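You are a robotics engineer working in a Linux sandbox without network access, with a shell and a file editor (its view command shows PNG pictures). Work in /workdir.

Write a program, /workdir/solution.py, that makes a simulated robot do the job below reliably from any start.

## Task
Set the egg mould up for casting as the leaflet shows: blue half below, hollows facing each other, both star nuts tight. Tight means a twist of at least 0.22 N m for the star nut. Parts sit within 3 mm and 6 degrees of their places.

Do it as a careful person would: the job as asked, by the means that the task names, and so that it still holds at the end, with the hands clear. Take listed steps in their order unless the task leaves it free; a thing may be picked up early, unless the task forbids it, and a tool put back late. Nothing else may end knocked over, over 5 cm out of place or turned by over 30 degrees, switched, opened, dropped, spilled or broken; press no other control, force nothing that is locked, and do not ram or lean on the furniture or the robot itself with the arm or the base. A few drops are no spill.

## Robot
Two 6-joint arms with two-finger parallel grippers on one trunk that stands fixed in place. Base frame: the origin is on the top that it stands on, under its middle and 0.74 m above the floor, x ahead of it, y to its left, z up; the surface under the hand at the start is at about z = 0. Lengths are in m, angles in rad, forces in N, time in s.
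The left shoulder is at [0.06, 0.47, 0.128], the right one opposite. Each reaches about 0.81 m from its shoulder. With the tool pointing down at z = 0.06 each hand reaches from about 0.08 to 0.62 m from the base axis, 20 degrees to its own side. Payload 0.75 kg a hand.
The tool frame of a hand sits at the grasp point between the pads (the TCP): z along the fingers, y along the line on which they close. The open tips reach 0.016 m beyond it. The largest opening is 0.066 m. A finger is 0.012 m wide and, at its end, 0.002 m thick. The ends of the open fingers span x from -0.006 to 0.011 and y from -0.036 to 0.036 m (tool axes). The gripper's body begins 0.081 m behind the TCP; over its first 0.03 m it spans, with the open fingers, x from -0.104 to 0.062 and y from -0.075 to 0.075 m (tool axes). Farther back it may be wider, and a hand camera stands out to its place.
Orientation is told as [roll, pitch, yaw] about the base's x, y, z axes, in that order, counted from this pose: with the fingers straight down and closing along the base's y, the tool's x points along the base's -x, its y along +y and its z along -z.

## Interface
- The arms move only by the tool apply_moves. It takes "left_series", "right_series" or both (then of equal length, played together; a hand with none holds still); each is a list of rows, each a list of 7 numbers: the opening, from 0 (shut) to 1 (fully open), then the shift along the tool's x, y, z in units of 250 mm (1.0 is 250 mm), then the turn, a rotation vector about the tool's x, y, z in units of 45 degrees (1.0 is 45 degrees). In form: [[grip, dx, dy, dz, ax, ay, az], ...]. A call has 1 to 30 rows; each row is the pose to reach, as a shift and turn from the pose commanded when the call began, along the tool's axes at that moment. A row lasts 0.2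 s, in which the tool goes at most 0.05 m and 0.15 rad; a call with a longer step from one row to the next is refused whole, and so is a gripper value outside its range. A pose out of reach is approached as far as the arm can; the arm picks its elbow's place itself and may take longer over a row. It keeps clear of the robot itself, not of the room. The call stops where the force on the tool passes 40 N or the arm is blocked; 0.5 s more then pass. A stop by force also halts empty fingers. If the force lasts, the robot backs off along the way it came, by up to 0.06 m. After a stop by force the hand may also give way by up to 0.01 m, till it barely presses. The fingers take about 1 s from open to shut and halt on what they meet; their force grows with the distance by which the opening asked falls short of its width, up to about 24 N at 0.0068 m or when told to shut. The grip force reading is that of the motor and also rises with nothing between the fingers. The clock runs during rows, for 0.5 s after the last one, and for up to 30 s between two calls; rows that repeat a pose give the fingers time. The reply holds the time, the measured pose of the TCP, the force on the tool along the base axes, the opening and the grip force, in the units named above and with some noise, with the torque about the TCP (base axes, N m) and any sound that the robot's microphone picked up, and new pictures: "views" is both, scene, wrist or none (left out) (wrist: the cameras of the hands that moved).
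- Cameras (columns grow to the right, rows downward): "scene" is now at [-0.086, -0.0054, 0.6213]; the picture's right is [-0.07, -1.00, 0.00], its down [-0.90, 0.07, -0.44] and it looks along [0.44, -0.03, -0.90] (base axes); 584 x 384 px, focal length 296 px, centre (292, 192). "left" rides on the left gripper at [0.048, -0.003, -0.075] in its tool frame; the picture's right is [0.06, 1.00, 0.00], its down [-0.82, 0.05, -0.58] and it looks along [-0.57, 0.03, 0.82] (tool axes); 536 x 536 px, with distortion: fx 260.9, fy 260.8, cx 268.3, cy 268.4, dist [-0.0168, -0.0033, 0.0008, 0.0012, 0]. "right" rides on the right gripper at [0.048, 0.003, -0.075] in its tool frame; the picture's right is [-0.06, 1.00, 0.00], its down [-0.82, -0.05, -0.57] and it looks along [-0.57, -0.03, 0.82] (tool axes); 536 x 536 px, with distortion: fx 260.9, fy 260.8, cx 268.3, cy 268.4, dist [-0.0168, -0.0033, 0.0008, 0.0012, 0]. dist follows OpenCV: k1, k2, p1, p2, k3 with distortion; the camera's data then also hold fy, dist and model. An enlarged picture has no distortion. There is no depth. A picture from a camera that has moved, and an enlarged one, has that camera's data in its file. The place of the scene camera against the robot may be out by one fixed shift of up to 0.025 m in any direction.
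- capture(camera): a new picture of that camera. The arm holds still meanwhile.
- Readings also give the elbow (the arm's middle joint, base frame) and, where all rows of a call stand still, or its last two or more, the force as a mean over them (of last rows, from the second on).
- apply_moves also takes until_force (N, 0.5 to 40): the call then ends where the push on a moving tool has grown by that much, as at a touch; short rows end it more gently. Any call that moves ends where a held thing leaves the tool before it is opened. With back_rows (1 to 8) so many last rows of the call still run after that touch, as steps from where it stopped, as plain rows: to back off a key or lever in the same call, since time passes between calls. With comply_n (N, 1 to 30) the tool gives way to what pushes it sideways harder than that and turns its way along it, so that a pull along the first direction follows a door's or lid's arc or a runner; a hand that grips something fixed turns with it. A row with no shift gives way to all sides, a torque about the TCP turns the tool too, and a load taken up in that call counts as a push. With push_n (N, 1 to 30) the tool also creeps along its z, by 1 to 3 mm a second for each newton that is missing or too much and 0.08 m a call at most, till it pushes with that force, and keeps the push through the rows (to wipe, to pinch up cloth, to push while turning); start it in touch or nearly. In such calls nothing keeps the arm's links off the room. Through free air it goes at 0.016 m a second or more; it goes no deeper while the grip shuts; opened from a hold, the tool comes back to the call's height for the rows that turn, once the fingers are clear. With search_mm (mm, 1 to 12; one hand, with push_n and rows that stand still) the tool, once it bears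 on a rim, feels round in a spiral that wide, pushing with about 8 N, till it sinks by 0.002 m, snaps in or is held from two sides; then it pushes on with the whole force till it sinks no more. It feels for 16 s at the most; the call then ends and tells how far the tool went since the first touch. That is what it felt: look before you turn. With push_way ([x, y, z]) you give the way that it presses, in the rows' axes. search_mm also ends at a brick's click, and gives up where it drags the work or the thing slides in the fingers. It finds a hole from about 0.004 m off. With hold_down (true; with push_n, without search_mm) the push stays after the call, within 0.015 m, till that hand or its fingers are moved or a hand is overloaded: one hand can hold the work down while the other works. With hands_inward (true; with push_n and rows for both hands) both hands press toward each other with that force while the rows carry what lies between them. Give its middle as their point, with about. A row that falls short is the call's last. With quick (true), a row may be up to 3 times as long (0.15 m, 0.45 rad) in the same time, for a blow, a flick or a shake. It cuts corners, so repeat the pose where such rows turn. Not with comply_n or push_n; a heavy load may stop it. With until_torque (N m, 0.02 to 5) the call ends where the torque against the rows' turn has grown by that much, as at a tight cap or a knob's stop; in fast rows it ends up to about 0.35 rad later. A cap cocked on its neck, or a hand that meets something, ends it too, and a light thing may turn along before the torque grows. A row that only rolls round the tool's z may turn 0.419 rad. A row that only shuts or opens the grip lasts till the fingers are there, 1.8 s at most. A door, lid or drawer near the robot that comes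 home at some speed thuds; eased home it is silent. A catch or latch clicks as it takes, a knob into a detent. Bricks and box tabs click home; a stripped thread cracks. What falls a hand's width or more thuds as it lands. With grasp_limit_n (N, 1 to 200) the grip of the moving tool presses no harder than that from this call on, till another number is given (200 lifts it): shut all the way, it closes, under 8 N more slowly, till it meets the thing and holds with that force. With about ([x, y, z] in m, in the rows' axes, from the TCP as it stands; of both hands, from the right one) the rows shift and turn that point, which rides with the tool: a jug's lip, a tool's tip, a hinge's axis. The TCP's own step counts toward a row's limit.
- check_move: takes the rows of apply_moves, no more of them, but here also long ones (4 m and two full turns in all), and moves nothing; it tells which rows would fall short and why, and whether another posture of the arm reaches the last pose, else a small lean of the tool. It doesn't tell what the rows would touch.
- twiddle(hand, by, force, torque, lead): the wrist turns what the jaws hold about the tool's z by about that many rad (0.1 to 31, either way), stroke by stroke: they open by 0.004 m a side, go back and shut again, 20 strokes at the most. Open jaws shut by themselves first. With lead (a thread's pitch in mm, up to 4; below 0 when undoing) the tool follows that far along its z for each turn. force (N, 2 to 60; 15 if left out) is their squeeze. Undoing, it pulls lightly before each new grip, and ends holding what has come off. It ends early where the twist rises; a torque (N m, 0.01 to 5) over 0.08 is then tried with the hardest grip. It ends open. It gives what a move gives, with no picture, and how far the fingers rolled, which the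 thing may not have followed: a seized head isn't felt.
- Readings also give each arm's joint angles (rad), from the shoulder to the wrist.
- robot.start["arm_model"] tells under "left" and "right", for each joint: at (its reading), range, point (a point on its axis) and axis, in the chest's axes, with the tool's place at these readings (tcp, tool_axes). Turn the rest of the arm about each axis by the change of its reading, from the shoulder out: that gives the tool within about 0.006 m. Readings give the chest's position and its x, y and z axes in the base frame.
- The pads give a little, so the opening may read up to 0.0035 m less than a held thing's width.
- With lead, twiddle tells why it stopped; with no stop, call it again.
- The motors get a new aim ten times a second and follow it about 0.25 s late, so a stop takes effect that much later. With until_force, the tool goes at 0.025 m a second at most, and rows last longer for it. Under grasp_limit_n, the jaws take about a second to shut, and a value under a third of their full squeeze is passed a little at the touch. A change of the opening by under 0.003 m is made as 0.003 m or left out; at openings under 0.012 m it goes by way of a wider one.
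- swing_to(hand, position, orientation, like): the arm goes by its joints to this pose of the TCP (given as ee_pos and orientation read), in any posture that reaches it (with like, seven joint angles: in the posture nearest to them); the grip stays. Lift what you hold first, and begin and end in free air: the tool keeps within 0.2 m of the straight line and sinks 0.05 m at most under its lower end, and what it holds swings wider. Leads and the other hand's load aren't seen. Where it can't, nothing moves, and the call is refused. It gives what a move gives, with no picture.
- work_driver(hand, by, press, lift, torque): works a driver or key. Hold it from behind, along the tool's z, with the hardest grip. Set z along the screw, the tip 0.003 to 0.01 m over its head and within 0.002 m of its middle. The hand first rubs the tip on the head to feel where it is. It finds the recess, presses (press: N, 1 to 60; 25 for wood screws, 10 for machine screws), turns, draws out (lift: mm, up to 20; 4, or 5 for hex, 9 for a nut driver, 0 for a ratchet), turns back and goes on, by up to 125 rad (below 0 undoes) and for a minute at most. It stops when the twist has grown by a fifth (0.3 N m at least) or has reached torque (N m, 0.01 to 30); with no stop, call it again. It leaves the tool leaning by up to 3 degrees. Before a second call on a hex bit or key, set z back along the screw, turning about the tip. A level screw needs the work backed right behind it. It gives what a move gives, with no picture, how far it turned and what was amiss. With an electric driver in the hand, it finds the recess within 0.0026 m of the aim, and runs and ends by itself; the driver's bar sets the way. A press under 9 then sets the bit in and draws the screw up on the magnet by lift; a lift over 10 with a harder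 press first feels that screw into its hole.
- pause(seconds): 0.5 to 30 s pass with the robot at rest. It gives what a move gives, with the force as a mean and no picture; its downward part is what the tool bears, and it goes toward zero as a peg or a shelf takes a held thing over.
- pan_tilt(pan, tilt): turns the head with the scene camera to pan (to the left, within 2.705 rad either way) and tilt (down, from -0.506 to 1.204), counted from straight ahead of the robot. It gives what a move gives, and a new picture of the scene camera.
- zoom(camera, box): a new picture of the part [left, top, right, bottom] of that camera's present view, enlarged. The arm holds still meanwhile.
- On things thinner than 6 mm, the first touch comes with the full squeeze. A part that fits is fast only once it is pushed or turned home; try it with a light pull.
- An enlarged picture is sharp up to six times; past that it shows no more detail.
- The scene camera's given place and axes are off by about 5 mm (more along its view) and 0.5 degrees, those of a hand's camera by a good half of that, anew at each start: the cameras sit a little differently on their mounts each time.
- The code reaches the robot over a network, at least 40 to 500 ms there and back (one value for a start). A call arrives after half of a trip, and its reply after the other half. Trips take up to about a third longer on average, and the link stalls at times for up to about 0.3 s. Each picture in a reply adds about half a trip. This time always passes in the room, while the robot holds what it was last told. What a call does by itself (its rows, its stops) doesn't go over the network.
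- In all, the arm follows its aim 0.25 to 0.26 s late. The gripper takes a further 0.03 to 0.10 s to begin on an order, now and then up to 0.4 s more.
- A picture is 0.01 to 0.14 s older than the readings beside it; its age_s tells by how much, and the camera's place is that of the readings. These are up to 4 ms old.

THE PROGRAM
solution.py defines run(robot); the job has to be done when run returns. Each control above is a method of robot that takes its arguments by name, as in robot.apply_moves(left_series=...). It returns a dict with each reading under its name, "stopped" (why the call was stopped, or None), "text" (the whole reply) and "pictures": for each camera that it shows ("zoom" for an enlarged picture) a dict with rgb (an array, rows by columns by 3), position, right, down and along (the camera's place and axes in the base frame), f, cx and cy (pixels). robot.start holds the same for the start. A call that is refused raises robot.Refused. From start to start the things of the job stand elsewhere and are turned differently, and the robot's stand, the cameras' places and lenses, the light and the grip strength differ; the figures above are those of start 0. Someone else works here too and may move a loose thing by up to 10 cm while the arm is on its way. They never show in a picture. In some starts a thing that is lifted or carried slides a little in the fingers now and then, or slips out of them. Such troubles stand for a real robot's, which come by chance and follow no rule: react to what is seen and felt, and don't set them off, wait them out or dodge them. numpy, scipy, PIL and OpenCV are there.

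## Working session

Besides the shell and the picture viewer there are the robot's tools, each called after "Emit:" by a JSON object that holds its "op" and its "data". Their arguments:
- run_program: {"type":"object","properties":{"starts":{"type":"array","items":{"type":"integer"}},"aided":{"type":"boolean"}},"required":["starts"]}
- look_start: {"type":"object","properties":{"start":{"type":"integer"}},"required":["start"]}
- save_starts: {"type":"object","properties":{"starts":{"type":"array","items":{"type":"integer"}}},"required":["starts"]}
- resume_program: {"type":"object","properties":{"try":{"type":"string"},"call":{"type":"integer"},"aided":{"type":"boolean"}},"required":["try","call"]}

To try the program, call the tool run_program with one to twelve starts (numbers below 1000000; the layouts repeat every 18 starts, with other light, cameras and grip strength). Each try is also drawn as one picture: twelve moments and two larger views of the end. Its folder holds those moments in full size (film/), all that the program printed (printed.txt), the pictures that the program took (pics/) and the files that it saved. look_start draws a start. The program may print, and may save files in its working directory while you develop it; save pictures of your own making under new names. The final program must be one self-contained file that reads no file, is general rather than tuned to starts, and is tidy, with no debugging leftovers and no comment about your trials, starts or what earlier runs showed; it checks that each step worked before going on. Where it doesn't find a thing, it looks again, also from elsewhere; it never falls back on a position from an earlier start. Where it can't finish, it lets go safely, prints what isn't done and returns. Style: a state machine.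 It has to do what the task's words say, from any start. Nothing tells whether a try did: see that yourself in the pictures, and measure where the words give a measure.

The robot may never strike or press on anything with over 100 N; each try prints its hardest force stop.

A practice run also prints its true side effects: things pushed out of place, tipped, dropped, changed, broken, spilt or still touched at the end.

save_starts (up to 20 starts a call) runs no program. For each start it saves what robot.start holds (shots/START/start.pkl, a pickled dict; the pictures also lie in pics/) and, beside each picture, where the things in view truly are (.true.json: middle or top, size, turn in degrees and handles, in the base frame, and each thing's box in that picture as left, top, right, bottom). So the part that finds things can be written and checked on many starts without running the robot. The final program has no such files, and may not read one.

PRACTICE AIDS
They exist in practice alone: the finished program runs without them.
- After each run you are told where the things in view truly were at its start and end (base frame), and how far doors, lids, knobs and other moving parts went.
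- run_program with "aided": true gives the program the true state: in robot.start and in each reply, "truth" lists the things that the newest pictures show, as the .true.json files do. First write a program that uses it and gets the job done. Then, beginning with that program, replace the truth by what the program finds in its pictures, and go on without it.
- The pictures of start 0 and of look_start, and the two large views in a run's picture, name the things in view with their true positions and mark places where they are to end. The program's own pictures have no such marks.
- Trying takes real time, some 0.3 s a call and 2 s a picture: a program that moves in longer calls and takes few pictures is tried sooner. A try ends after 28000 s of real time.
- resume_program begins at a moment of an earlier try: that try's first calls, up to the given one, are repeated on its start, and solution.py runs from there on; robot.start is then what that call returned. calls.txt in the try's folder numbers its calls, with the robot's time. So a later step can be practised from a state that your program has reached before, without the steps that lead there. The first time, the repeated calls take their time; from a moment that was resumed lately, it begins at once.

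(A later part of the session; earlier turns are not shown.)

View /workdir/tmp/a.png

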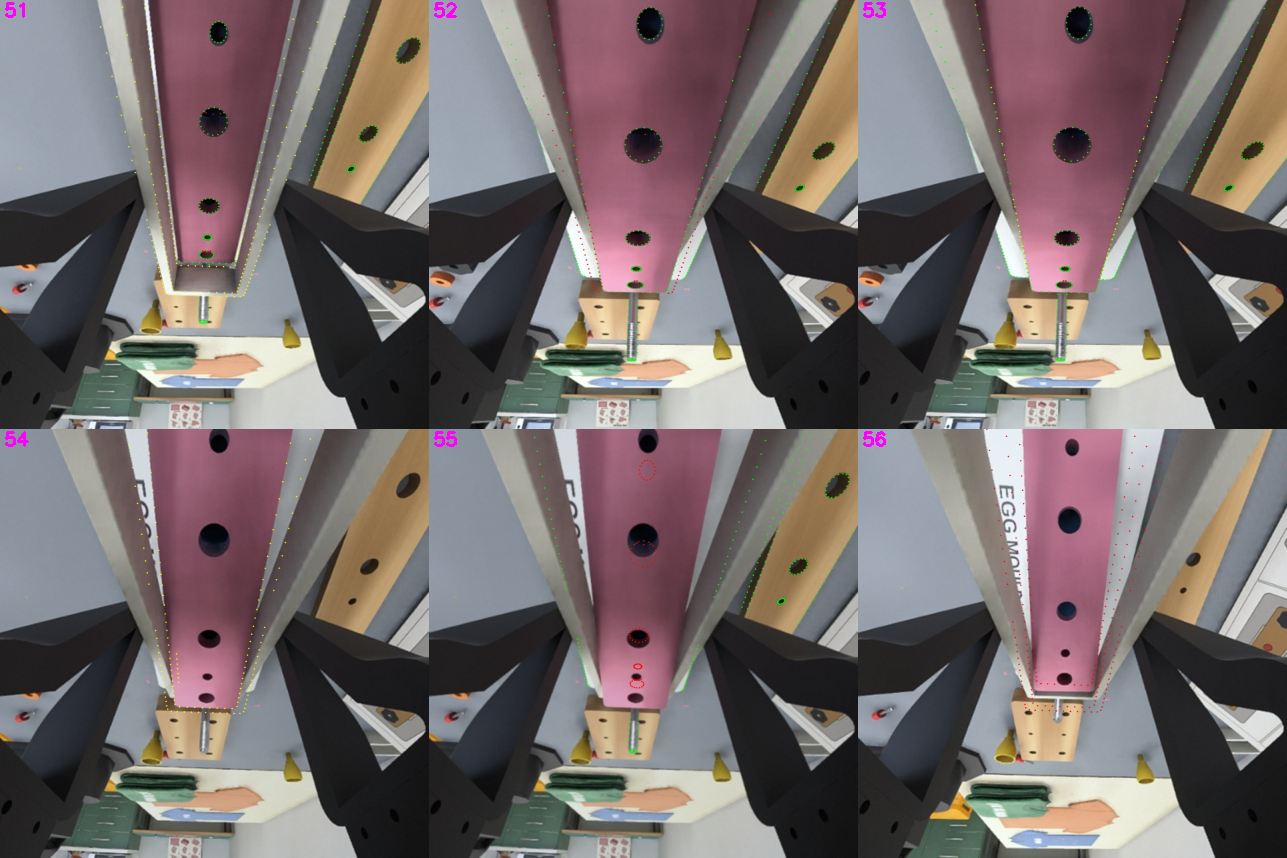

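```bash
cd /workdir && wc -l src/*.py && cat src/j_job.py
```

```text
    82 src/a_head.py
   167 src/b_shapes.py
   203 src/c_fit.py
    60 src/d_kin.py
   121 src/e_parts.py
   140 src/f_belief.py
   204 src/g_arm.py
   420 src/h_bench.py
   195 src/i_plan.py
   506 src/j_job.py
  2098 total


# ---------------------------------------------------------------- the job

PITCH = 1.25 * MM
TIGHT = 0.3                             # N m, with a margin over the 0.22 asked for
ENGAGED = 4.5 * MM                      # a part that has gone so far into its seat has found it
PATIENCE = 30                           # troubles before the job is given up
MOVED = doubt(10, 0.2, 0.2, 6)          # how far a loose thing is sought round its place
AMISS = doubt(4, 4, 4, 4)               # and one that has been put down
TURNED = doubt(0.2, 0.4, 0.2, 6)        # the slack in the pose of a nut on its stud
SETTLED = doubt(0.3, 0.1, 0.1, 0.1)     # in that of a part that others have been put on
LEANING = lever(-UP * GUIDE.height / 2, 0) @ doubt(0.3, 0.1, 2, 0) @ lever(-UP * GUIDE.height / 2, 0).T
PROBES = np.array([0, 1.8, -1.8, 3.6, -3.6]) * MM      # where a core pin is tried, along the camera's line of sight
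LOOKOUTS = [np.array([x, y, 0]) for x in (0.08, 0.27, 0.46) for y in (-0.45, -0.15, 0.15, 0.45)]


class Seat:
    """Where a part belongs, in mm along the base and above its underside.

    entry: the height of the part's underside at which it begins to engage; play: how far off it may be there;
    host: the part whose place decides where exactly that is.
    """

    def __init__(self, kind, x, z, entry, play, host=BASE):
        self.kind, self.host, self.thing = kind, host, None
        self.offset, self.depth, self.play = np.array([x, 0, z]) * MM, (entry - z) * MM, play * MM
        self.twists = self.stops = 0    # how often a nut here was turned, and how often in a row it stood the full twist

    def done(self):
        return self.thing is not None and (self.kind is not NUT or self.stops >= 2)


def leaflet_steps():
    """The seats in the leaflet's order; those of one step may be filled either way round."""
    def pair(kind, x, *more):
        return [Seat(kind, side * x, *more) for side in (-1, 1)]

    return [pair(GUIDE, 74, 8, 20, 1.5), [Seat(BLUE, 0, 20, 60, 1.3)], [Seat(PINK, 0, 42, 60, 1.3)],
            [Seat(JACKET, 0, 20, 64, 0.9, PINK)], [Seat(JACKET, 0, 41, 64, 0.9, PINK)], [Seat(PLATE, 0, 64, 98, 1.3)],
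            pair(SPACER, 118, 74, 98, 1.5), pair(NUT, 118, 83, 98, 1.2), pair(CORE, 53, 44, 74, 1.3, PLATE),
            pair(SPOUT, 24, 58, 74, 1.0, PLATE)]


class Job:
    """The state machine. Each state does one thing, checks it, and returns the next state."""

    def __init__(self, robot):
        self.robot, self.bench = robot, Bench(robot)
        self.planner, self.steps = Planner(self.bench), leaflet_steps()
        self.arm = self.thing = self.stance = self.seat = self.site = self.lookouts = None
        self.troubles = self.rounds = self.tries = 0
        self.inspected, self.aside = False, np.zeros(3)

    def run(self):
        state = self.survey
        while state:
            try:
                state = state()
            except (Trouble, self.robot.Refused, ValueError, cv2.error) as trouble:
                print(f"{state.__name__}: {trouble}")
                self.troubles += 1
                if state == self.leave:
                    state = self.report
                else:
                    state = self.recover if self.troubles < PATIENCE + 3 else self.leave

    # -- seats and what is in them

    def open_step(self):
        return next((step for step in self.steps if not all(seat.done() for seat in step)), [])

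    def exposed(self):
        """The filled seats whose parts nothing holds down."""
        filled = [[seat for seat in step if seat.thing] for step in self.steps if any(seat.thing for seat in step)]
        return [seat for step in filled for seat in step if step is filled[-1] or seat.kind is CORE]

    def seat_pose(self, seat):
        host, = self.bench.all(seat.host)
        along = host.pose if host.pose[:3, 0] @ self.bench.base.pose[:3, 0] > 0 else host.pose @ flat(0, 0, np.pi)
        return along @ pose(seat.offset - (host.seat.offset if host.seat else 0))

    def seat_site(self, thing, seat):
        return Site(self.planner, thing, self.seat_pose(seat), seat.depth + 20 * MM)

    def height_over(self, thing, seat):
        """How far the part's underside is above the seat, at its highest."""
        return carry(inv(self.seat_pose(seat)) @ thing.place(), thing.kind.feet)[:, 2].max()

    def in_place(self, thing, seat):
        """Whether the thing sits in the seat; a nut does so anywhere on its stud."""
        T = inv(self.seat_pose(seat)) @ thing.place()
        off = carry(T, thing.kind.middle) - thing.kind.middle
        if thing.kind is NUT:
            return norm(off[:2]) < 5 * MM and off[2] < seat.depth and T[2, 2] > 0.9
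        ends = carry(T, thing.kind.feet)
        return (norm(off[:2]) < 2.5 * MM and np.ptp(ends[:, 1]) < 5 * MM and np.abs(ends[:, 2]).max() < 3 * MM
                and T[2, 2] > np.cos(5.5 * DEG))

    def take_stock(self):
        """Counts a part as seated if it is seen in its place, however it got there, and as loose if it is not."""
        for seat in self.exposed():
            if not self.in_place(seat.thing, seat):
                print(f"the {seat.kind.name} is not in its place")
                self.bench.unseat(seat.thing)
        for seat in self.open_step():
            for thing in self.bench.all(seat.kind):
                if thing.found and not (thing.seat or thing.arm or seat.thing) and self.in_place(thing, seat):
                    self.bench.lay_down(thing, thing.pose, seat)

    # -- the thing in hand

    def goal(self):
        """Where the held thing is to be put."""
        return (self.seat_pose(self.seat) if self.seat else self.site.pose) @ self.stance.turn

    def tool_for(self, rise):
        """The tool's pose that has the held thing that much above its goal."""
        T = self.goal()
        if self.seat and self.thing.kind.soft:
            T = nudge(T, self.pin_lean() * np.clip(rise / self.seat.depth, 0, 1))
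        return shifted(T @ inv(self.thing.pose), UP * rise + self.aside)

    def pin_lean(self):
        """The nudge that takes a mould half from over its seat to over the tops of the guide pins."""
        pins, top = self.steps[0], UP * GUIDE.height
        a, b = (carry(seat.thing.pose, top) - carry(self.seat_pose(seat), top) for seat in pins)
        return np.r_[(a + b)[:2] / 2, 0, 0, 0, (b - a) @ self.bench.base.pose[:3, 1] / norm(pins[1].offset - pins[0].offset)]

    def grip_pose(self, rise=0.0):
        return shifted(self.thing.pose @ self.stance.turn @ self.stance.grip.tool, UP * rise)

    def height(self):
        return self.height_over(self.thing, self.seat)

    def holding(self):
        return -4.5 * MM < self.arm.opening - self.stance.grip.width < 5 * MM

    def check_hold(self):
        if not self.holding():
            raise Trouble(f"the {self.thing.kind.name} is not between the fingers")

    # -- moves that several states share

    def travel(self, arm, T, then=None):
        """Takes the tool through free air to T, if the robot agrees to that and to the pose that is to follow."""
        path = self.planner.way(arm, arm.joints(T))
        if then is not None and not arm.can_follow(path + [arm.joints(then)]):
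            self.planner.shunned.append((arm, then, 5.0))
            return False
        arm.play(path)
        return True

    def park(self, *arms):
        for arm in arms:
            home = pose((0.26, 0.48 * np.sign(arm.chain.shoulder[1]), 0.3), DOWN)
            if norm(arm.read[:3, 3] - home[:3, 3]) > 0.03:
                self.travel(arm, home)

    def take_turn(self, arm):
        self.arm = arm
        self.park(*(other for other in self.bench.arms if other is not arm))

    def lift(self, arm, height):
        """Goes straight up, as far as the arm reaches."""
        tops = [shifted(arm.tool(), UP * height * share) for share in (1, 0.7, 0.4)]
        for top in [T for T in tops if arm.chain.room(arm.joints(T)) > 0][:1]:
            arm.line(top, 0.015)

    def sink(self, height, limit, feel=True):
        """Presses the part down towards that height over its seat; true if it gets below the limit."""
        self.arm.line(self.tool_for(height), 0.004, press=True)
        if 0 < self.height() - limit < 2.5 * MM:
            self.arm.line(self.tool_for(height - 4 * MM), 0.004, press=True)
        self.check_hold()
        if self.height() > limit and feel:
            self.feel_for_seat()
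        return self.height() <= limit

    def feel_for_seat(self):
        """Feeling round may drag the base along; a part that has engaged shows where the base has got to."""
        bench = self.bench

        def offset():
            return gap(self.thing.place(), self.goal()) * (1, 1, 0, 0, 0, self.thing.kind.folds == 2)

        self.arm.feel_in()
        self.check_hold()
        bench.loosen(bench.base, doubt(1 + norm(offset()[:3]) / MM / 2, 0, 0, 0.5 + abs(offset()[5]) / DEG / 2))
        bench.look(self.arm)
        if self.height() < self.seat.depth - ENGAGED:
            bench.shove(bench.base, nudge(self.goal(), offset()) @ inv(self.goal()))

    def watch(self, slack=None, jump=None):
        """Looks at the thing with the hand's camera; it has to be there."""
        thing = self.thing
        if thing not in self.bench.look(self.arm, thing, slack, jump):
            if not thing.seat:
                self.bench.doubt_sighting(thing)
            raise Trouble(f"the {thing.kind.name} is not where it was")

    def twist(self, turns):
        """Turns the nut on by so many turns at most. A stop confirms the last one only if the nut has hardly turned."""
        arm, nut, seat = self.arm, self.thing, self.seat
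        reply = arm.take(self.robot.twiddle(hand=arm.hand, by=float(2 * np.pi * turns), lead=PITCH / MM, torque=TIGHT))
        arm.lose_aim()
        arm.width, turned = np.clip(arm.opening, self.stance.width, FULL_OPENING), reply["fingers rolled"] / (2 * np.pi)
        nut.pose = shifted(nut.pose, -UP * PITCH * turned)
        self.bench.loosen(self.bench.base, doubt(2, 0, 0, 1))
        seat.twists += 1
        if "torque" in (reply["stopped"] or "") and self.height() < 3 * MM:
            seat.stops = seat.stops + 1 if turned < 0.15 else 1
        else:
            seat.stops = 0

    # -- states: finding out what is to be done next

    def survey(self):
        self.park(*self.bench.arms)
        self.bench.survey(self.bench.head_eye(np.pad(GRID[::20, ::20].reshape(-1, 2), ((0, 0), (0, 1))), 8 / 3))
        return self.inspect if self.exposed() and self.bench.base.found else self.choose

    def inspect(self):
        """Looks closely at the mould from the head."""
        bench = self.bench
        self.park(*bench.arms)
        eye, exposed = bench.mould_eye(), self.exposed()
        for thing in bench.riders(bench.base):
            slack = {GUIDE: LEANING, NUT: TURNED}.get(thing.kind, SETTLED)
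            if thing.kind is NUT:
                bench.find_spin(eye, thing, slack)
            if thing.seat not in exposed:
                bench.observe(eye, thing, slack)
                continue
            if thing.kind is not NUT and not self.in_place(thing, thing.seat):      # judged afresh by this camera
                bench.lay_down(thing, self.seat_pose(thing.seat), thing.seat)
            if not bench.observe(eye, thing, slack, AMISS, least=0.35):
                print(f"the {thing.kind.name} is not to be seen in its place")
                bench.lose(thing)
        self.inspected = True
        return self.choose

    def search(self):
        """Looks again with the head, then with the hands from place to place, nearest to where the thing was first."""
        if self.lookouts is None:
            self.lookouts = sorted(LOOKOUTS, key=lambda point: -norm(point - self.thing.middle()))
            return self.survey
        if not self.lookouts:
            self.lookouts, self.bench.mirages = None, []
            self.troubles += PATIENCE // 2 - 1
            raise Trouble(f"no {self.thing.kind.name} is to be found")
        lookout = self.planner.lookout(self.lookouts.pop())
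        if lookout:
            arm, T = lookout
            self.take_turn(arm)
            arm.width = FULL_OPENING
            if self.travel(arm, T, T):
                self.bench.scan(arm)
        return self.choose

    def choose(self):
        bench = self.bench
        if self.arm and self.arm.load:
            return self.reroute
        self.take_stock()
        step = self.open_step()
        if not step:
            return self.report if self.inspected else self.inspect
        if self.troubles >= PATIENCE or self.rounds >= 100 or any(seat.twists > 20 for seat in step):
            return self.leave
        seats, things = [seat for seat in step if not seat.thing], [t for t in bench.all(step[0].kind) if not t.seat]
        if not bench.base.found or seats and not any(thing.found for thing in things):
            self.thing = things[0] if bench.base.found else bench.base
            return self.search
        self.lookouts, self.tries = None, 0
        if seats:
            self.choose_part([thing for thing in things if thing.found], seats)
        else:
            self.choose_nut(step)
        return self.approach

    def choose_part(self, things, seats):
        routes = {}
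        for thing in things:
            start = self.planner.start(thing)
            for seat in seats:
                site = self.seat_site(thing, seat)
                routes[thing, seat] = (*self.planner.route(start, site), site)

        def total(pair):
            rest = [route[0] for (thing, seat), route in routes.items() if thing is not pair[0] and seat is not pair[1]]
            return routes[pair][0] + 0.99 * min(min(rest, default=0), 20)

        self.thing, seat = min(routes, key=total)
        cost, stance, self.site, site = routes[self.thing, seat]
        if not np.isfinite(cost):
            self.bench.doubt_sighting(self.thing)
            raise Trouble(f"no hand gets the {self.thing.kind.name} to its place")
        self.stance, self.seat = stance, seat if self.site is site else None

    def choose_nut(self, seats):
        """The nuts come down by turns, since one alone would lever the plate up at its other end."""
        self.seat = max((seat for seat in seats if not seat.done()),
                        key=lambda seat: self.height_over(seat.thing, seat) + 1.5 * MM * (seat is not self.seat))
        self.thing = self.seat.thing
        site = Site(self.planner, self.thing, self.thing.pose)
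        self.stance = min((site.stance(arm, NUT.grips[0]) for arm in self.bench.arms), key=lambda s: s.cost)
        if self.stance.arm is None:
            raise Trouble("no hand gets to the star nut")

    def reroute(self):
        """Finds anew where the held thing can go: into a seat while there are tries left, else onto the table."""
        thing, grip, planner = self.thing, self.stance.grip, self.planner
        self.tries += 2
        hopeful = grip.final and self.tries <= 6 and self.troubles < PATIENCE and self.bench.base.found
        as_held = pose(R=DOWN) @ thing.pose
        as_held = shifted(as_held, -UP * carry(as_held, thing.kind.points)[:, 2].min())
        for options in ([(seat, self.seat_site(thing, seat)) for seat in self.open_step()
                         if hopeful and seat.kind is thing.kind and not seat.thing],
                        [(None, spot) for spot in planner.spots(thing)],
                        [(None, spot) for spot in planner.spots_for(thing, as_held)]):
            costs = [site.best(self.arm, grip, inv(thing.pose)).cost for _, site in options]
            if np.isfinite(costs).any():
                self.seat, self.site = options[np.argmin(costs)]
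                return self.carry_over
        return self.leave

    # -- states: taking a thing

    def approach(self):
        arm, thing = self.stance.arm, self.thing
        self.take_turn(arm)
        self.rounds, self.inspected, arm.width = self.rounds + 1, False, self.stance.width
        if not self.travel(arm, self.grip_pose(RISE), self.grip_pose()):
            return self.choose
        planned = thing.middle()
        self.watch(*((TURNED, AMISS) if thing.seat else (doubt(2, 0.2, 0.2, 2), MOVED)))
        return self.descend if norm(thing.middle() - planned) < 20 * MM else self.choose

    def descend(self):
        arm = self.arm
        tips = [(0.004, side * arm.width / 2, TIP) for side in (-1, 1)]
        jump = None if self.thing.seat else MOVED
        arm.line(self.grip_pose(24 * MM))
        self.watch(None, jump)
        if self.thing.kind.soft and self.bench.overturned(arm.eye(), self.thing):
            self.troubles += PATIENCE // 3
            raise Trouble(f"the {self.thing.kind.name} lies the wrong way up")
        arm.settle(self.grip_pose(22 * MM), tips, 1.5 * MM, 4 * MM)
        arm.line(self.grip_pose(), 0.01)
        self.watch(None, jump)
        if max(arm.miss(self.grip_pose(), tips)) > 6 * MM:
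            raise Trouble(f"the fingers did not get round the {self.thing.kind.name}")
        arm.settle(self.grip_pose(), tips, (0.6 if self.thing.seat else 1.0) * MM, 1.2 * MM, 3)
        return self.screw if self.thing.seat else self.grasp

    def grasp(self):
        arm, thing = self.arm, self.thing
        arm.fingers(0)
        self.check_hold()
        self.bench.take_up(arm, thing, thing.pose @ self.stance.turn, self.stance.grip)
        step = self.planner.sidestep(arm)
        if step.any():
            arm.line(shifted(arm.tool(), step), 0.005)
        self.lift(arm, RISE - step[2])
        self.check_hold()
        self.bench.look(arm)
        return self.carry_over

    def carry_over(self):
        stance = self.site.best(self.arm, self.stance.grip, inv(self.thing.pose))
        if stance.arm is None:
            return self.reroute
        self.stance, self.aside = stance, np.zeros(3)
        if not self.travel(self.arm, self.tool_for(self.site.rise), self.tool_for(0)):
            return self.carry_over
        return self.sight if self.seat else self.put_down

    # -- states: putting it down

    def put_down(self):
        self.bench.look(self.arm)
        self.arm.line(self.tool_for(8 * MM))
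        self.check_hold()
        self.arm.line(self.tool_for(-3 * MM), 0.004)
        return self.release

    def sight(self):
        """Finds the base with the hand's camera; where the held thing hides it, from a little to either side."""
        base = self.bench.base
        for aside in (-40, 40) if self.thing.kind is PLATE else (0, -40, 40):
            if aside:
                self.arm.line(shifted(self.tool_for(self.site.rise), base.pose[:3, 1] * np.sign(base.pose[0, 1]) * aside * MM))
            self.check_hold()
            if any(thing.seat or thing is base for thing in self.bench.look(self.arm)):
                return self.align
        raise Trouble("the base is not in sight")

    def align(self):
        arm, seat = self.arm, self.seat
        for rise in (10 * MM, 5 * MM, 4 * MM, 4 * MM, 4 * MM):
            T, feet = self.tool_for(seat.depth + rise), carry(self.thing.pose, self.thing.kind.feet)
            sideways, height = arm.miss(T, feet)
            if rise < 5 * MM and sideways < 0.6 * seat.play and height < 2.5 * MM:
                break
            arm.line(T)
            arm.settle(T, feet, 0.6 * seat.play, 2 * MM, 3)
            self.check_hold()
            self.bench.look(arm)
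            if seat.kind is PLATE:      # it hides the studs from the hand's camera
                self.bench.observe(self.bench.mould_eye([arm]), self.thing)
        return self.insert

    def insert(self):
        """Presses the part a little way in. A core pin or the plate may swing in the fingers if it feels for its seat."""
        seat = self.seat
        self.tries += 1
        feel = self.tries > 2 if seat.kind is PLATE else seat.kind is not CORE
        if not self.sink(seat.depth - 8 * MM, seat.depth - ENGAGED, feel):
            return self.back_off
        return self.start_nut if seat.kind is NUT else self.push_home

    def push_home(self):
        """Presses on, and at last past the seat; a part that seems to follow that far has given in the fingers."""
        if self.height() > 13 * MM:
            height = max(self.height() - 16 * MM, 3 * MM)
            return self.push_home if self.sink(height, height + 5 * MM) else self.back_off
        limit = 3 * MM + 0.5 * DEG * self.thing.kind.feet.max()        # the hand tilts a little as it presses
        return self.release if self.sink(-7 * MM, limit) and self.height() > -5.5 * MM else self.back_off

    def back_off(self):
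        arm, kind = self.arm, self.thing.kind
        for share in (0.7, 1.0):
            self.bench.look(arm)
            arm.line(self.tool_for(share * self.site.rise), 0.01)
        if self.tries >= len(PROBES):
            raise Trouble(f"the {kind.name} does not go in")
        if kind is CORE:
            self.aside = unit((self.thing.place() - arm.tool() @ arm.mount)[:3, 3] * (1, 1, 0)) * PROBES[self.tries]
        return self.inspect if kind.soft else self.sight

    def start_nut(self):
        self.arm.play([self.arm.q])
        self.bench.lay_down(self.thing, shifted(self.goal(), UP * self.height()), self.seat)
        self.twist(2.0)
        return self.withdraw

    def screw(self):
        self.twist(np.clip((self.height() - 0.6 * MM) / PITCH, 0.8, 2.4))
        return self.withdraw

    def release(self):
        self.arm.play([self.arm.q])
        self.arm.fingers(self.stance.width)
        self.bench.lay_down(self.thing, self.goal(), self.seat)
        return self.withdraw

    def withdraw(self):
        self.lift(self.arm, 35 * MM)
        if not (self.seat or self.thing.kind.can_rest(self.thing.pose)):
            self.bench.lose(self.thing)
            return self.survey
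        turning = self.seat and self.thing.kind is NUT
        self.watch(TURNED if turning else None, AMISS)
        return self.inspect if self.seat and not turning else self.choose

    # -- states: after trouble, and at the end

    def recover(self):
        """Makes sure what is in the hand, frees it from its surroundings, and has the table looked over."""
        arm, thing = self.arm, self.thing
        if self.stance and self.stance.arm:
            self.planner.shunned.append((self.stance.arm, self.stance.tool, 1.5))
        if arm and arm.load:
            arm.fingers(0)
            if not self.holding():
                self.bench.lose(thing)
                if self.seat:
                    thing.hints.append((self.seat_pose(self.seat), doubt(1.5, 3, 2, 2)))
        if arm and not arm.load and arm.width < MM and arm.opening > 3 * MM:
            arm.fingers(arm.opening + 14 * MM)
        if arm and arm.read[2, 3] < 0.2:
            self.lift(arm, 55 * MM)
        return self.survey

    def leave(self):
        """Gives up: lowers what is still held onto what is under it, lets go, and gets out of the way."""
        arm = self.arm
        if arm and arm.load:
            arm.line(shifted(arm.tool(), -UP * self.bench.fall(arm.load)), 0.01)
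            arm.fingers(FULL_OPENING)
            self.bench.lose(arm.load)
            self.lift(arm, RISE)
        self.park(*self.bench.arms)
        return self.report

    def report(self):
        left = [seat for step in self.steps for seat in step if not seat.done()]
        for seat in left:
            print(f"Not done: a {seat.kind.name} is not {'tight' if seat.thing else 'in its place'}.")
        if not left:
            print("The mould is set up.")


def run(robot):
    Job(robot).run()
```

```bash
cd /workdir && cat src/g_arm.py src/e_parts.py src/a_head.py
```

```text
# ---------------------------------------------------------------- an arm

BLADE = np.array([(8.9, 0, 16.4), (-1.1, -0.2, 15.5), (8.9, 1, 16.4), (-1.1, 1, 15.5), (19, 27, -38), (-21, 27, -38),
                  (19, 5.5, -38), (-23.4, 6.1, -45), (-23, 7.5, -61), (-23, 27, -61), (19, 6, -61), (19, 27, -61)]) * MM
KNUCKLE = np.array([(x, y, z) for y in (5, 27) for x, z in
                    ((19, -40), (27, -46), (29, -52), (27, -59), (15, -80), (-20, -80), (-20, -60))]) * MM
PALM = np.vstack([lattice((-15, -72, -102), (15, 72, -84)), lattice((43, -15, -92), (59, 15, -78)),
                  lattice((-101, -22, -152), (-58, 22, -111)), lattice((-30, -32, -197), (30, 32, -108))])
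FINGER_LINES = np.array([(8.88, 0.19, 16.33), (-1.1, -0.17, 15.46), (-23.45, 6.17, -45), (16.37, 20.02, -24)]) * MM
FINGER_HULLS = [(Hull(corners * (1, side, 1)), side) for corners in (BLADE, KNUCKLE) for side in (1, -1)]


class Trouble(Exception):
    """A step did not work."""


def unwound(rows):
    """The rows with their turns counted on past a half turn."""
    for last, row in zip(rows, rows[1:]):
        turn = np.array(row[4:])
        row[4:] = min(turn, turn - 8 * unit(turn), key=lambda t: norm(t - last[4:])).tolist()
    return rows


class Arm:
    """Moves one arm against the friction of its joints and keeps track of where its hand truly is."""

    LOCAL = doubt(2.0, 2.0, 0.7, 0.7)       # the part of the reading's error that changes with the posture
    STIFFNESS = 850.0                       # N/m, up and down

    def __init__(self, robot, hand, belief):
        self.robot, self.hand, self.belief = robot, hand, belief
        self.chain = Chain(robot.start["arm_model"][hand], robot.start["chest position"])
        self.fixed, self.local = Error(belief, doubt(4, 4, 3, 3)), Error(belief, self.LOCAL)
        self.take(robot.start)
        self.lose_aim()
        self.seen_at, self.width = self.q, FULL_OPENING
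        self.mount = inv(self.read) @ View(robot.start["pictures"][hand]).given
        self.mount_known, self.load = False, None

    def take(self, reply):
        R = Rotation.from_euler("xyz", reply[self.hand + "_orientation"]).as_matrix() @ DOWN
        self.read = pose(reply[self.hand + "_ee_pos"], R)
        self.q, self.opening = self.chain.joints(self.read), reply[self.hand + "_opening"]
        return reply

    # -- true and read poses

    def likeness(self, q):
        return np.exp(-0.5 * np.sum(np.square((q - self.seen_at) / (0.6, 0.6, 0.8, 1.0, 1.0, 1.5))))

    def error(self, q):
        return self.fixed.value() + self.likeness(q) * self.local.value()

    def tool(self):
        return nudge(self.read, self.error(self.q))

    def joints(self, T):
        """The joint readings at which the tool truly has the pose T."""
        return self.chain.joints(nudge(T, -self.error(self.chain.joints(T))))

    def room(self, tools):
        error, read = self.fixed.value(), tools.copy()
        read[..., :3, :3] = rot(-error[3:]) @ tools[..., :3, :3]
        read[..., :3, 3] -= error[:3]
        return self.chain.room(self.chain.joints(read))

    def slide(self):
        """How a held thing may slide in the fingers, in the tool's axes: mostly the way its weight pulls."""
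        cov = spread(1.5 * MM, 0.1 * MM, 1.5 * MM, 0.3 * DEG, 5 * DEG, 0.3 * DEG)
        down = self.tool()[2, :3] * (1, 0, 1) * 6 * MM
        cov[:3, :3] += np.outer(down, down)
        return cov

    # -- friction

    def friction(self, q):
        """How far the aim must lie from each joint to bear its weight, and how much farther to make it slide."""
        _, wrist, T = self.chain.links(q)
        out = norm((0.75 * wrist + 0.25 * T[:3, 3] - self.chain.shoulder)[:2])
        return (np.array([0, 7.3 - 57 * out, -7.5, 0, -1.5, 0]) * 1e-3,
                np.array([2.3, 29.5 * out, 6.8, 2.4, 3.0, 2.4]) * 1e-3)

    def rest_aim(self, q):
        return self.chain.tool(q + self.friction(q)[0])

    def row(self, T):
        step = inv(self.aim) @ T
        return np.r_[self.width / FULL_OPENING, step[:3, 3] / 0.25, rotvec(step[:3, :3]) / (np.pi / 4)].tolist()

    def rows(self, aims):
        """Aims as rows from the present aim, with rows put in where a step is too long."""
        rows = []
        for last, T in zip([self.aim] + aims, aims):
            d = gap(T, last)
            count = int(max(norm(d[:3]) / 0.047, norm(d[3:]) / 0.143)) + 1
            rows += [self.row(nudge(last, d * (k + 1) / count)) for k in range(count)]
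        return unwound(rows)

    def send(self, aims):
        """Plays the aims in as many calls as they need; gives the reason if one is stopped."""
        while aims:
            count = len(aims)
            while len(rows := self.rows(aims[:count])) > 30:
                count -= 1
            reply = self.take(self.robot.apply_moves(**{self.hand + "_series": rows}))
            if reply["stopped"]:
                self.lose_aim()
                return reply["stopped"]
            self.aim, aims = aims[count - 1], aims[count:]

    def play(self, path, press=False):
        """Goes through the joint angles. Unless it is to press, it then eases off to where friction holds it still."""
        aims, lead, last = [], np.zeros(6), self.q
        for q in path:
            sag, band = self.friction(q)
            moving = np.abs(q - last) > 4e-4
            lead, last = np.where(moving, np.sign(q - last), lead), np.where(moving, q, last)
            aims.append(self.chain.tool(q + sag + lead * band))
        aims += aims[-1:] if press else aims[-1:] * 2 + [self.rest_aim(path[-1])]
        stopped = self.send(aims)
        if stopped:
            raise Trouble(f"the {self.hand} arm was stopped: {stopped}")
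        if not press:
            self.landings += 1
            self.aim = nudge(self.aim, gap(self.read, self.chain.tool(path[-1])) * max(1 / self.landings, 0.15))

    def lose_aim(self):
        """After a move that the robot steered itself, the aim is learnt anew from where the next moves land."""
        self.aim, self.landings = self.rest_aim(self.q), 0

    def line(self, T, step=0.02, press=False):
        """Goes straight to the true pose T."""
        start = self.tool()
        d = gap(T, start)
        count = int(max(norm(d[:3]) / step, norm(d[3:]) / (4 * step))) + 1
        path = [self.joints(nudge(start, d * (k + 1) / count)) for k in range(count)]
        if self.chain.room(np.array(path)).min() < min(0, self.chain.room(self.q) - 0.01):
            raise Trouble(f"a move is out of the {self.hand} arm's reach")
        self.play(path, press)

    def feel_in(self, force=10):
        """Lets the robot press straight down and feel round till what it holds sinks in."""
        way = (-UP @ self.tool()[:3, :3]).tolist()
        self.take(self.robot.apply_moves(**{self.hand + "_series": [self.row(self.aim)] * 2},
                                         push_n=force, push_way=way, search_mm=4))
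        self.lose_aim()
        self.aim = shifted(self.aim, -UP * force / self.STIFFNESS)

    def can_follow(self, path):
        """Asks the robot whether the arm gets through the joint angles without meeting the robot itself."""
        picks = np.unique(np.linspace(len(path) - 1, 0, 30).astype(int))
        reply = self.robot.check_move(**{self.hand + "_series": unwound([self.row(self.chain.tool(path[k])) for k in picks])})
        return not any("fall short" in key for key in reply)

    def miss(self, T, points):
        """How far points of the tool are from where the pose T would have them, sideways and in height."""
        d = carry(self.tool(), points) - carry(T, points)
        return norm(d[:, :2]).max(), np.abs(d[:, 2]).max()

    def settle(self, T, points, across, up=2 * MM, tries=4):
        for _ in range(tries):
            sideways, height = self.miss(T, points)
            if sideways < across and height < up:
                break
            self.line(T)

    def fingers(self, width):
        self.width = float(np.clip(width, 0, FULL_OPENING))
        return self.send([self.aim])

    # -- the hand's camera

    def eye(self):
        view = View(self.robot.capture(camera=self.hand)["pictures"][self.hand])
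        if not self.mount_known and self.load is None:
            self.calibrate(view)
        keep = self.likeness(self.q)
        self.belief.derive(self.local, nudge(ORIGIN, keep * self.local.value()),
                           (1 - keep ** 2) * self.LOCAL + doubt(0.3, 0.3, 0.08, 0.08), [(self.local, keep * np.eye(6))])
        self.seen_at = self.q
        return Eye(view, self.read, [self.fixed, self.local], self, self.finger_blockers(inv(self.mount), 1.5 * MM))

    def finger_blockers(self, T, margin):
        """The fingers, for a camera in whose axes the tool has the pose T."""
        return [(hull, T @ pose((0, side * self.opening / 2, 0)), margin) for hull, side in FINGER_HULLS]

    def blockers(self, camera):
        """The hand and the forearm, for a camera that stands apart from them."""
        elbow, wrist, _ = self.chain.links(self.q)
        joint, T = lattice((-35, -35, -35), (35, 35, 35), 70), inv(camera) @ self.tool()
        return self.finger_blockers(T, 5 * MM) + [(Hull(PALM), T, 12 * MM),
                                                  (Hull(np.vstack([joint + elbow, joint + wrist])), inv(camera), 0.0)]

    def calibrate(self, view):
        """Finds how the camera sits on the hand from the fingers' edges in its picture."""
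        corners = [(FINGER_LINES + (0, self.opening / 2, 0)) * (1, side, 1) for side in (1, -1)]
        body = [(Wire([c[list(ends)] for c in corners for ends in ((0, 1), (1, 2), (0, 3))]), ORIGIN)]
        guess = inv(self.mount)
        J = lever(np.zeros(3), guess[:3, 3])
        fit = Fit([view], body, guess, J @ doubt(3, 3, 0.3, 0.3) @ J.T)
        if fit.support > 0.5:
            self.mount, self.mount_known = inv(fit.pose), fit.support > 0.7

# ---------------------------------------------------------------- the parts of the set (sizes in mm)

ORIGIN = np.eye(4)
TIP = 16 * MM           # from the TCP to the finger ends
FULL_OPENING = 66 * MM


def lying(height, middle, slope=0.0):
    """A turned part on its side along x, its top towards +x, with a point of its axis over the origin."""
    return pose((0, 0, height * MM), rot((0, np.pi / 2 - slope * DEG, 0))) @ pose((0, 0, -middle * MM))


def is_standing(T):
    return abs(T[2, 2]) > 0.99


def is_propped(T):
    """Whether a part can only lie so while it leans on something."""
    return abs(T[2, 2]) > 0.4 and not is_standing(T)


class Grip:
    """A way to hold a part: the tool's pose in the part's axes, leaning about the line of closing."""

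    def __init__(self, width, pinch, depth, lean, along=0, offset=3.0, cost=0.0, final=True, turn=(0, 0, 0)):
        R = rot(np.multiply(turn, DEG)) @ rot((0, lean * DEG, 0)) @ DOWN
        self.width, self.cost, self.final = width * MM, cost, final
        self.pinch = np.array([offset * MM, 0, TIP - depth * MM])
        self.tool = pose(np.array([along, 0, pinch]) * MM - R @ self.pinch, R)


def grips(width, pinch, room, leans, fallen=False, **more):
    """Grips at several leans, each as deep as the room under the pinch lets the finger ends go."""
    tilts = [abs(90 * fallen - abs(lean)) * DEG for lean in leans]
    return [Grip(width, pinch, min(8.0, (room - 5 * np.sin(t)) / np.cos(t)), lean, **more) for lean, t in zip(leans, tilts)]


def bar_grips(width, pinch, room):
    return [g for along in (0, -20, 20) for g in grips(width, pinch, room, LEANS, along=along, cost=abs(along) / 15)]


class Kind:
    """A sort of thing. Its origin is the middle of its underside as it sits in the set, its length along x.

    colour: brightness, red over blue and green over both, as logarithms against the table, and their tolerances.
    rests: the ways it can lie on the table. folds: how many turns about z look alike, 0 for all.
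    face: the solid that shows the colour.
    """

    def __init__(self, name, solids, colour=None, grips=(), rests=(ORIGIN,), folds=2, face=None, soft=False):
        self.name, self.colour, self.grips, self.rests, self.folds = name, colour, grips, rests, folds
        self.body, self.face, self.soft = [(solid, ORIGIN) for solid in solids], face or solids[0], soft
        self.low, self.high = np.min([s.low for s in solids], 0), np.max([s.high for s in solids], 0)
        self.height, self.middle = self.high[2], (self.low + self.high) / 2
        self.radius = norm(self.high - self.middle)
        self.points = np.vstack([s.points for s in solids])
        self.feet = np.array([(x * (folds == 2), 0, 0) for x in (self.low[0], self.high[0])])   # what has to be in place
        self.turns = np.array([flat(0, 0, a) for a in np.linspace(0, 2 * np.pi, folds or 24, endpoint=False)])

    def distance(self, p):
        return np.min([solid.distance(p) for solid, _ in self.body], 0)

    def can_rest(self, T):
        return any(abs(rest[2, 2] - T[2, 2]) < 0.05 and not is_propped(rest) for rest in self.rests)


def both(*holes):
    return [(side * x, 0, diameter) for x, diameter in holes for side in (-1, 1)]


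def egg(side):
    c, s = circle(28).T
    return np.c_[side * (38.9 + 20.8 * c), 14.7 * s * (1 - 0.135 * c)]


LEANS = (0, -10, 10, -20, 20, -30, 30)
WOOD = (0.0, 0.65, 0.08), (0.3, 0.2, 0.1)
STUD = [(3.85, 20), (3.85, 96), (2.9, 98)]

BASE = Kind("base", [Slab(300, 110, 20, 8.4, both((74, 11)), feet=2.4)]
            + [Lathe(STUD, at=(x, 0), rings=[2]) for x in (-118, 118)],
            ((0.38, 0.06, 0.0), (0.16, 0.12, 0.08)))
BLOCK = Kind("pin block", [Slab(190, 100, 24, 6, [(x, y, d) for x, d in ((-68, 11), (-8, 6.5), (60, 12.3)) for y in (-27, 27)])],
             WOOD, folds=1)
GUIDE = Kind("guide pin", [Lathe([(3.7, 0), (5, 2.5), (5, 49.5), (3.7, 52)], rings=[0, 3])], None,
             grips(10, 42, 20, (0, -10, -20, -30)) + grips(10, 38, 4, (-55, -45, -35), True) + grips(10, 26, 4, (-90, 90), True, final=False),
             [lying(5, 26)], folds=0)
BLUE = Kind("blue half", [Slab(170, 44, 22, 3.6, both((74, 10.4)), marks=[egg(-1), egg(1)])],
            ((0.1, -0.65, 0.11), (0.35, 0.25, 0.15)), bar_grips(44, 11, 8), soft=True)
PINK = Kind("pink half", [Slab(170, 44, 22, 3.6, both((74, 10.4), (53, 5.4), (24, 11.4)))],
            ((0.2, 0.33, -0.27), (0.35, 0.22, 0.13)), bar_grips(44, 11, 8), soft=True)
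HOLLOWS = Wire([np.c_[egg(side)[[k - 1, k]], (22, 22)] * MM for side in (-1, 1) for k in range(28)], 1)
JACKET = Kind("jacket", [Slab(183, 57, 21, 4.4, window=(171, 45))], ((0.42, 0.12, 0.02), (0.2, 0.17, 0.08)),
              bar_grips(57, 11, 8))
PLATE = Kind("clamp plate", [Slab(270, 50, 10, 7.1, both((118, 8.7), (53, 5.4), (24, 11.6)))], WOOD,
             bar_grips(50, 5, 3.5) + grips(50, 7.5, 3, LEANS, cost=3.0, final=False))
SPACER = Kind("spacer", [Lathe([(12, 0), (12, 9)], [(4.5, 0), (4.5, 9)])], ((-0.05, 1.2, 0.03), (0.3, 0.35, 0.14)),
              grips(24, 4.5, 3, LEANS) + [Grip(24, 4.5, 1.5, lean, final=False) for lean in (-45, 45)],
              [ORIGIN, lying(12, 4.5)], folds=0)
NUT = Kind("star nut", [Lathe([(16.4, 3.7), (16.4, 17)], [(4.35, 3.7), (4.35, 17)], lobes=1.24),
                        Lathe([(9, 0), (9, 3.7)], [(4.35, 0), (4.35, 3.7)], rings=[0])], ((-0.8, 0.03, 0.0), (0.42, 0.2, 0.1)),
           grips(31, 10.5, 7, [0], offset=0.0) + grips(31, 10.5, 7, LEANS[1:], final=False)
           + [Grip(35, 9.5, 4.5, lean, cost=1.0, final=False, turn=(0, 0, 30)) for lean in (-45, 45, -135, 135)],
           [ORIGIN, lying(16, 9.5) @ flat(0, 0, 30 * DEG), lying(8.5, 8.5, -90)], folds=6)
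CORE = Kind("core pin", [Lathe([(7, 30), (7, 44.8), (5.8, 46)], rings=[0, 2]), Lathe([(1.6, 0), (2.5, 2), (2.5, 30)], rings=[0])],
            ((-0.35, 1.05, -0.45), (0.45, 0.45, 0.18)),
            grips(14, 38, 5.5, (-55, -45, -35), True)       # from the other side, its head would hide its tip from the camera
            + grips(14, 38, 5.5, (45, -90, 90, -75, 75, -105, 105, -135, 135), True, final=False)
            + [Grip(46, 23, 3.4, 0, cost=1.5, final=False, turn=(roll, 0, 0)) for roll in (-90, 90)],
            [lying(7, 38), lying(33, 38, 60), lying(22, 38, 35), lying(10, 38, -32), lying(8, 38, -90)], folds=0)
SPOUT = Kind("spout", [Lathe([(4.8, 0), (5.5, 1), (5.5, 16), (9, 16.01), (9, 19), (17, 36), (17, 50)],
                             [(3.5, 0), (3.5, 16), (7, 19), (15, 36), (15, 50)], rings=[0, 6])],
             ([(-0.5, 1.6, 0.6), (0.05, 1.1, 0.36)], [(0.8, 0.6, 0.25), (0.4, 0.4, 0.16)]),
             grips(34, 43, 6, LEANS + (-40, 40)) + grips(34, 43, 8, (-72, 72), True, final=False)
             + [Grip(34, 42, 4, lean, final=False) for lean in (-126, 126)],
             [ORIGIN, lying(16.2, 36, 18), lying(14, 36, -90)], folds=0)
LEAFLET = Kind("leaflet", [Wire([[(-0.21, -0.019, 0.001), (0.21, -0.019, 0.001)]]
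                                + [[(x, -0.019, 0), (x, 0.009, 0.05)] for x in (-0.21, 0.21)])],
               ((0.5, 0.08, 0.0), (0.22, 0.18, 0.08)), folds=1, face=Slab(420, 16, 1, 1))
LEAFLET_STAND = Hull([(x, y, z) for x in (-0.21, 0.21) for y, z in ((-0.019, 0), (0.127, 0.266), (0.27, 0))])
import cv2
import numpy as np
from scipy.optimize import linprog
from scipy.spatial import ConvexHull
from scipy.spatial.transform import Rotation

MM = 0.001
DEG = np.pi / 180
HANDS = ("left", "right")
DOWN = np.diag([-1.0, 1.0, -1.0])       # tool axes with the fingers straight down
UP = np.array([0.0, 0.0, 1.0])


# ---------------------------------------------------------------- poses (4 x 4)

def rot(vec):
    return cv2.Rodrigues(np.asarray(vec, float))[0]


def rotvec(R):
    return Rotation.from_matrix(R).as_rotvec()


def pose(p=(0, 0, 0), R=None):
    T = np.eye(4)
    T[:3, 3] = p
    if R is not None:
        T[:3, :3] = R
    return T


def flat(x, y, yaw=0.0, z=0.0):
    return pose((x, y, z), rot((0, 0, yaw)))


def inv(T):
    return pose(-T[:3, :3].T @ T[:3, 3], T[:3, :3].T)


def carry(T, pts):
    return np.asarray(pts) @ T[:3, :3].T + T[:3, 3]


def nudge(T, d):
    """T shifted by d[:3] and turned about its own origin by d[3:], in the outer axes."""
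    return pose(T[:3, 3] + d[:3], rot(d[3:]) @ T[:3, :3])


def gap(A, B):
    """The nudge that takes B to A."""
    return np.r_[A[:3, 3] - B[:3, 3], rotvec(A[:3, :3] @ B[:3, :3].T)]


def shifted(T, d):
    return pose(T[:3, 3] + d, T[:3, :3])


def heading(T):
    return np.arctan2(T[1, 0], T[0, 0])


def wrap(a, period=2 * np.pi):
    return (a + period / 2) % period - period / 2


def norm(v):
    return np.linalg.norm(v, axis=-1)


def unit(v):
    return v / np.maximum(norm(v), 1e-12)[..., None]


def spread(*sigmas):
    return np.diag(np.square(sigmas))


def lattice(low, high, step=15):
    """Points that fill a box, which is given in mm."""
    sides = [np.linspace(a, b, int(np.ceil((b - a) / step)) + 1) for a, b in zip(low, high)]
    return np.stack(np.meshgrid(*sides), -1).reshape(-1, 3) * MM
```

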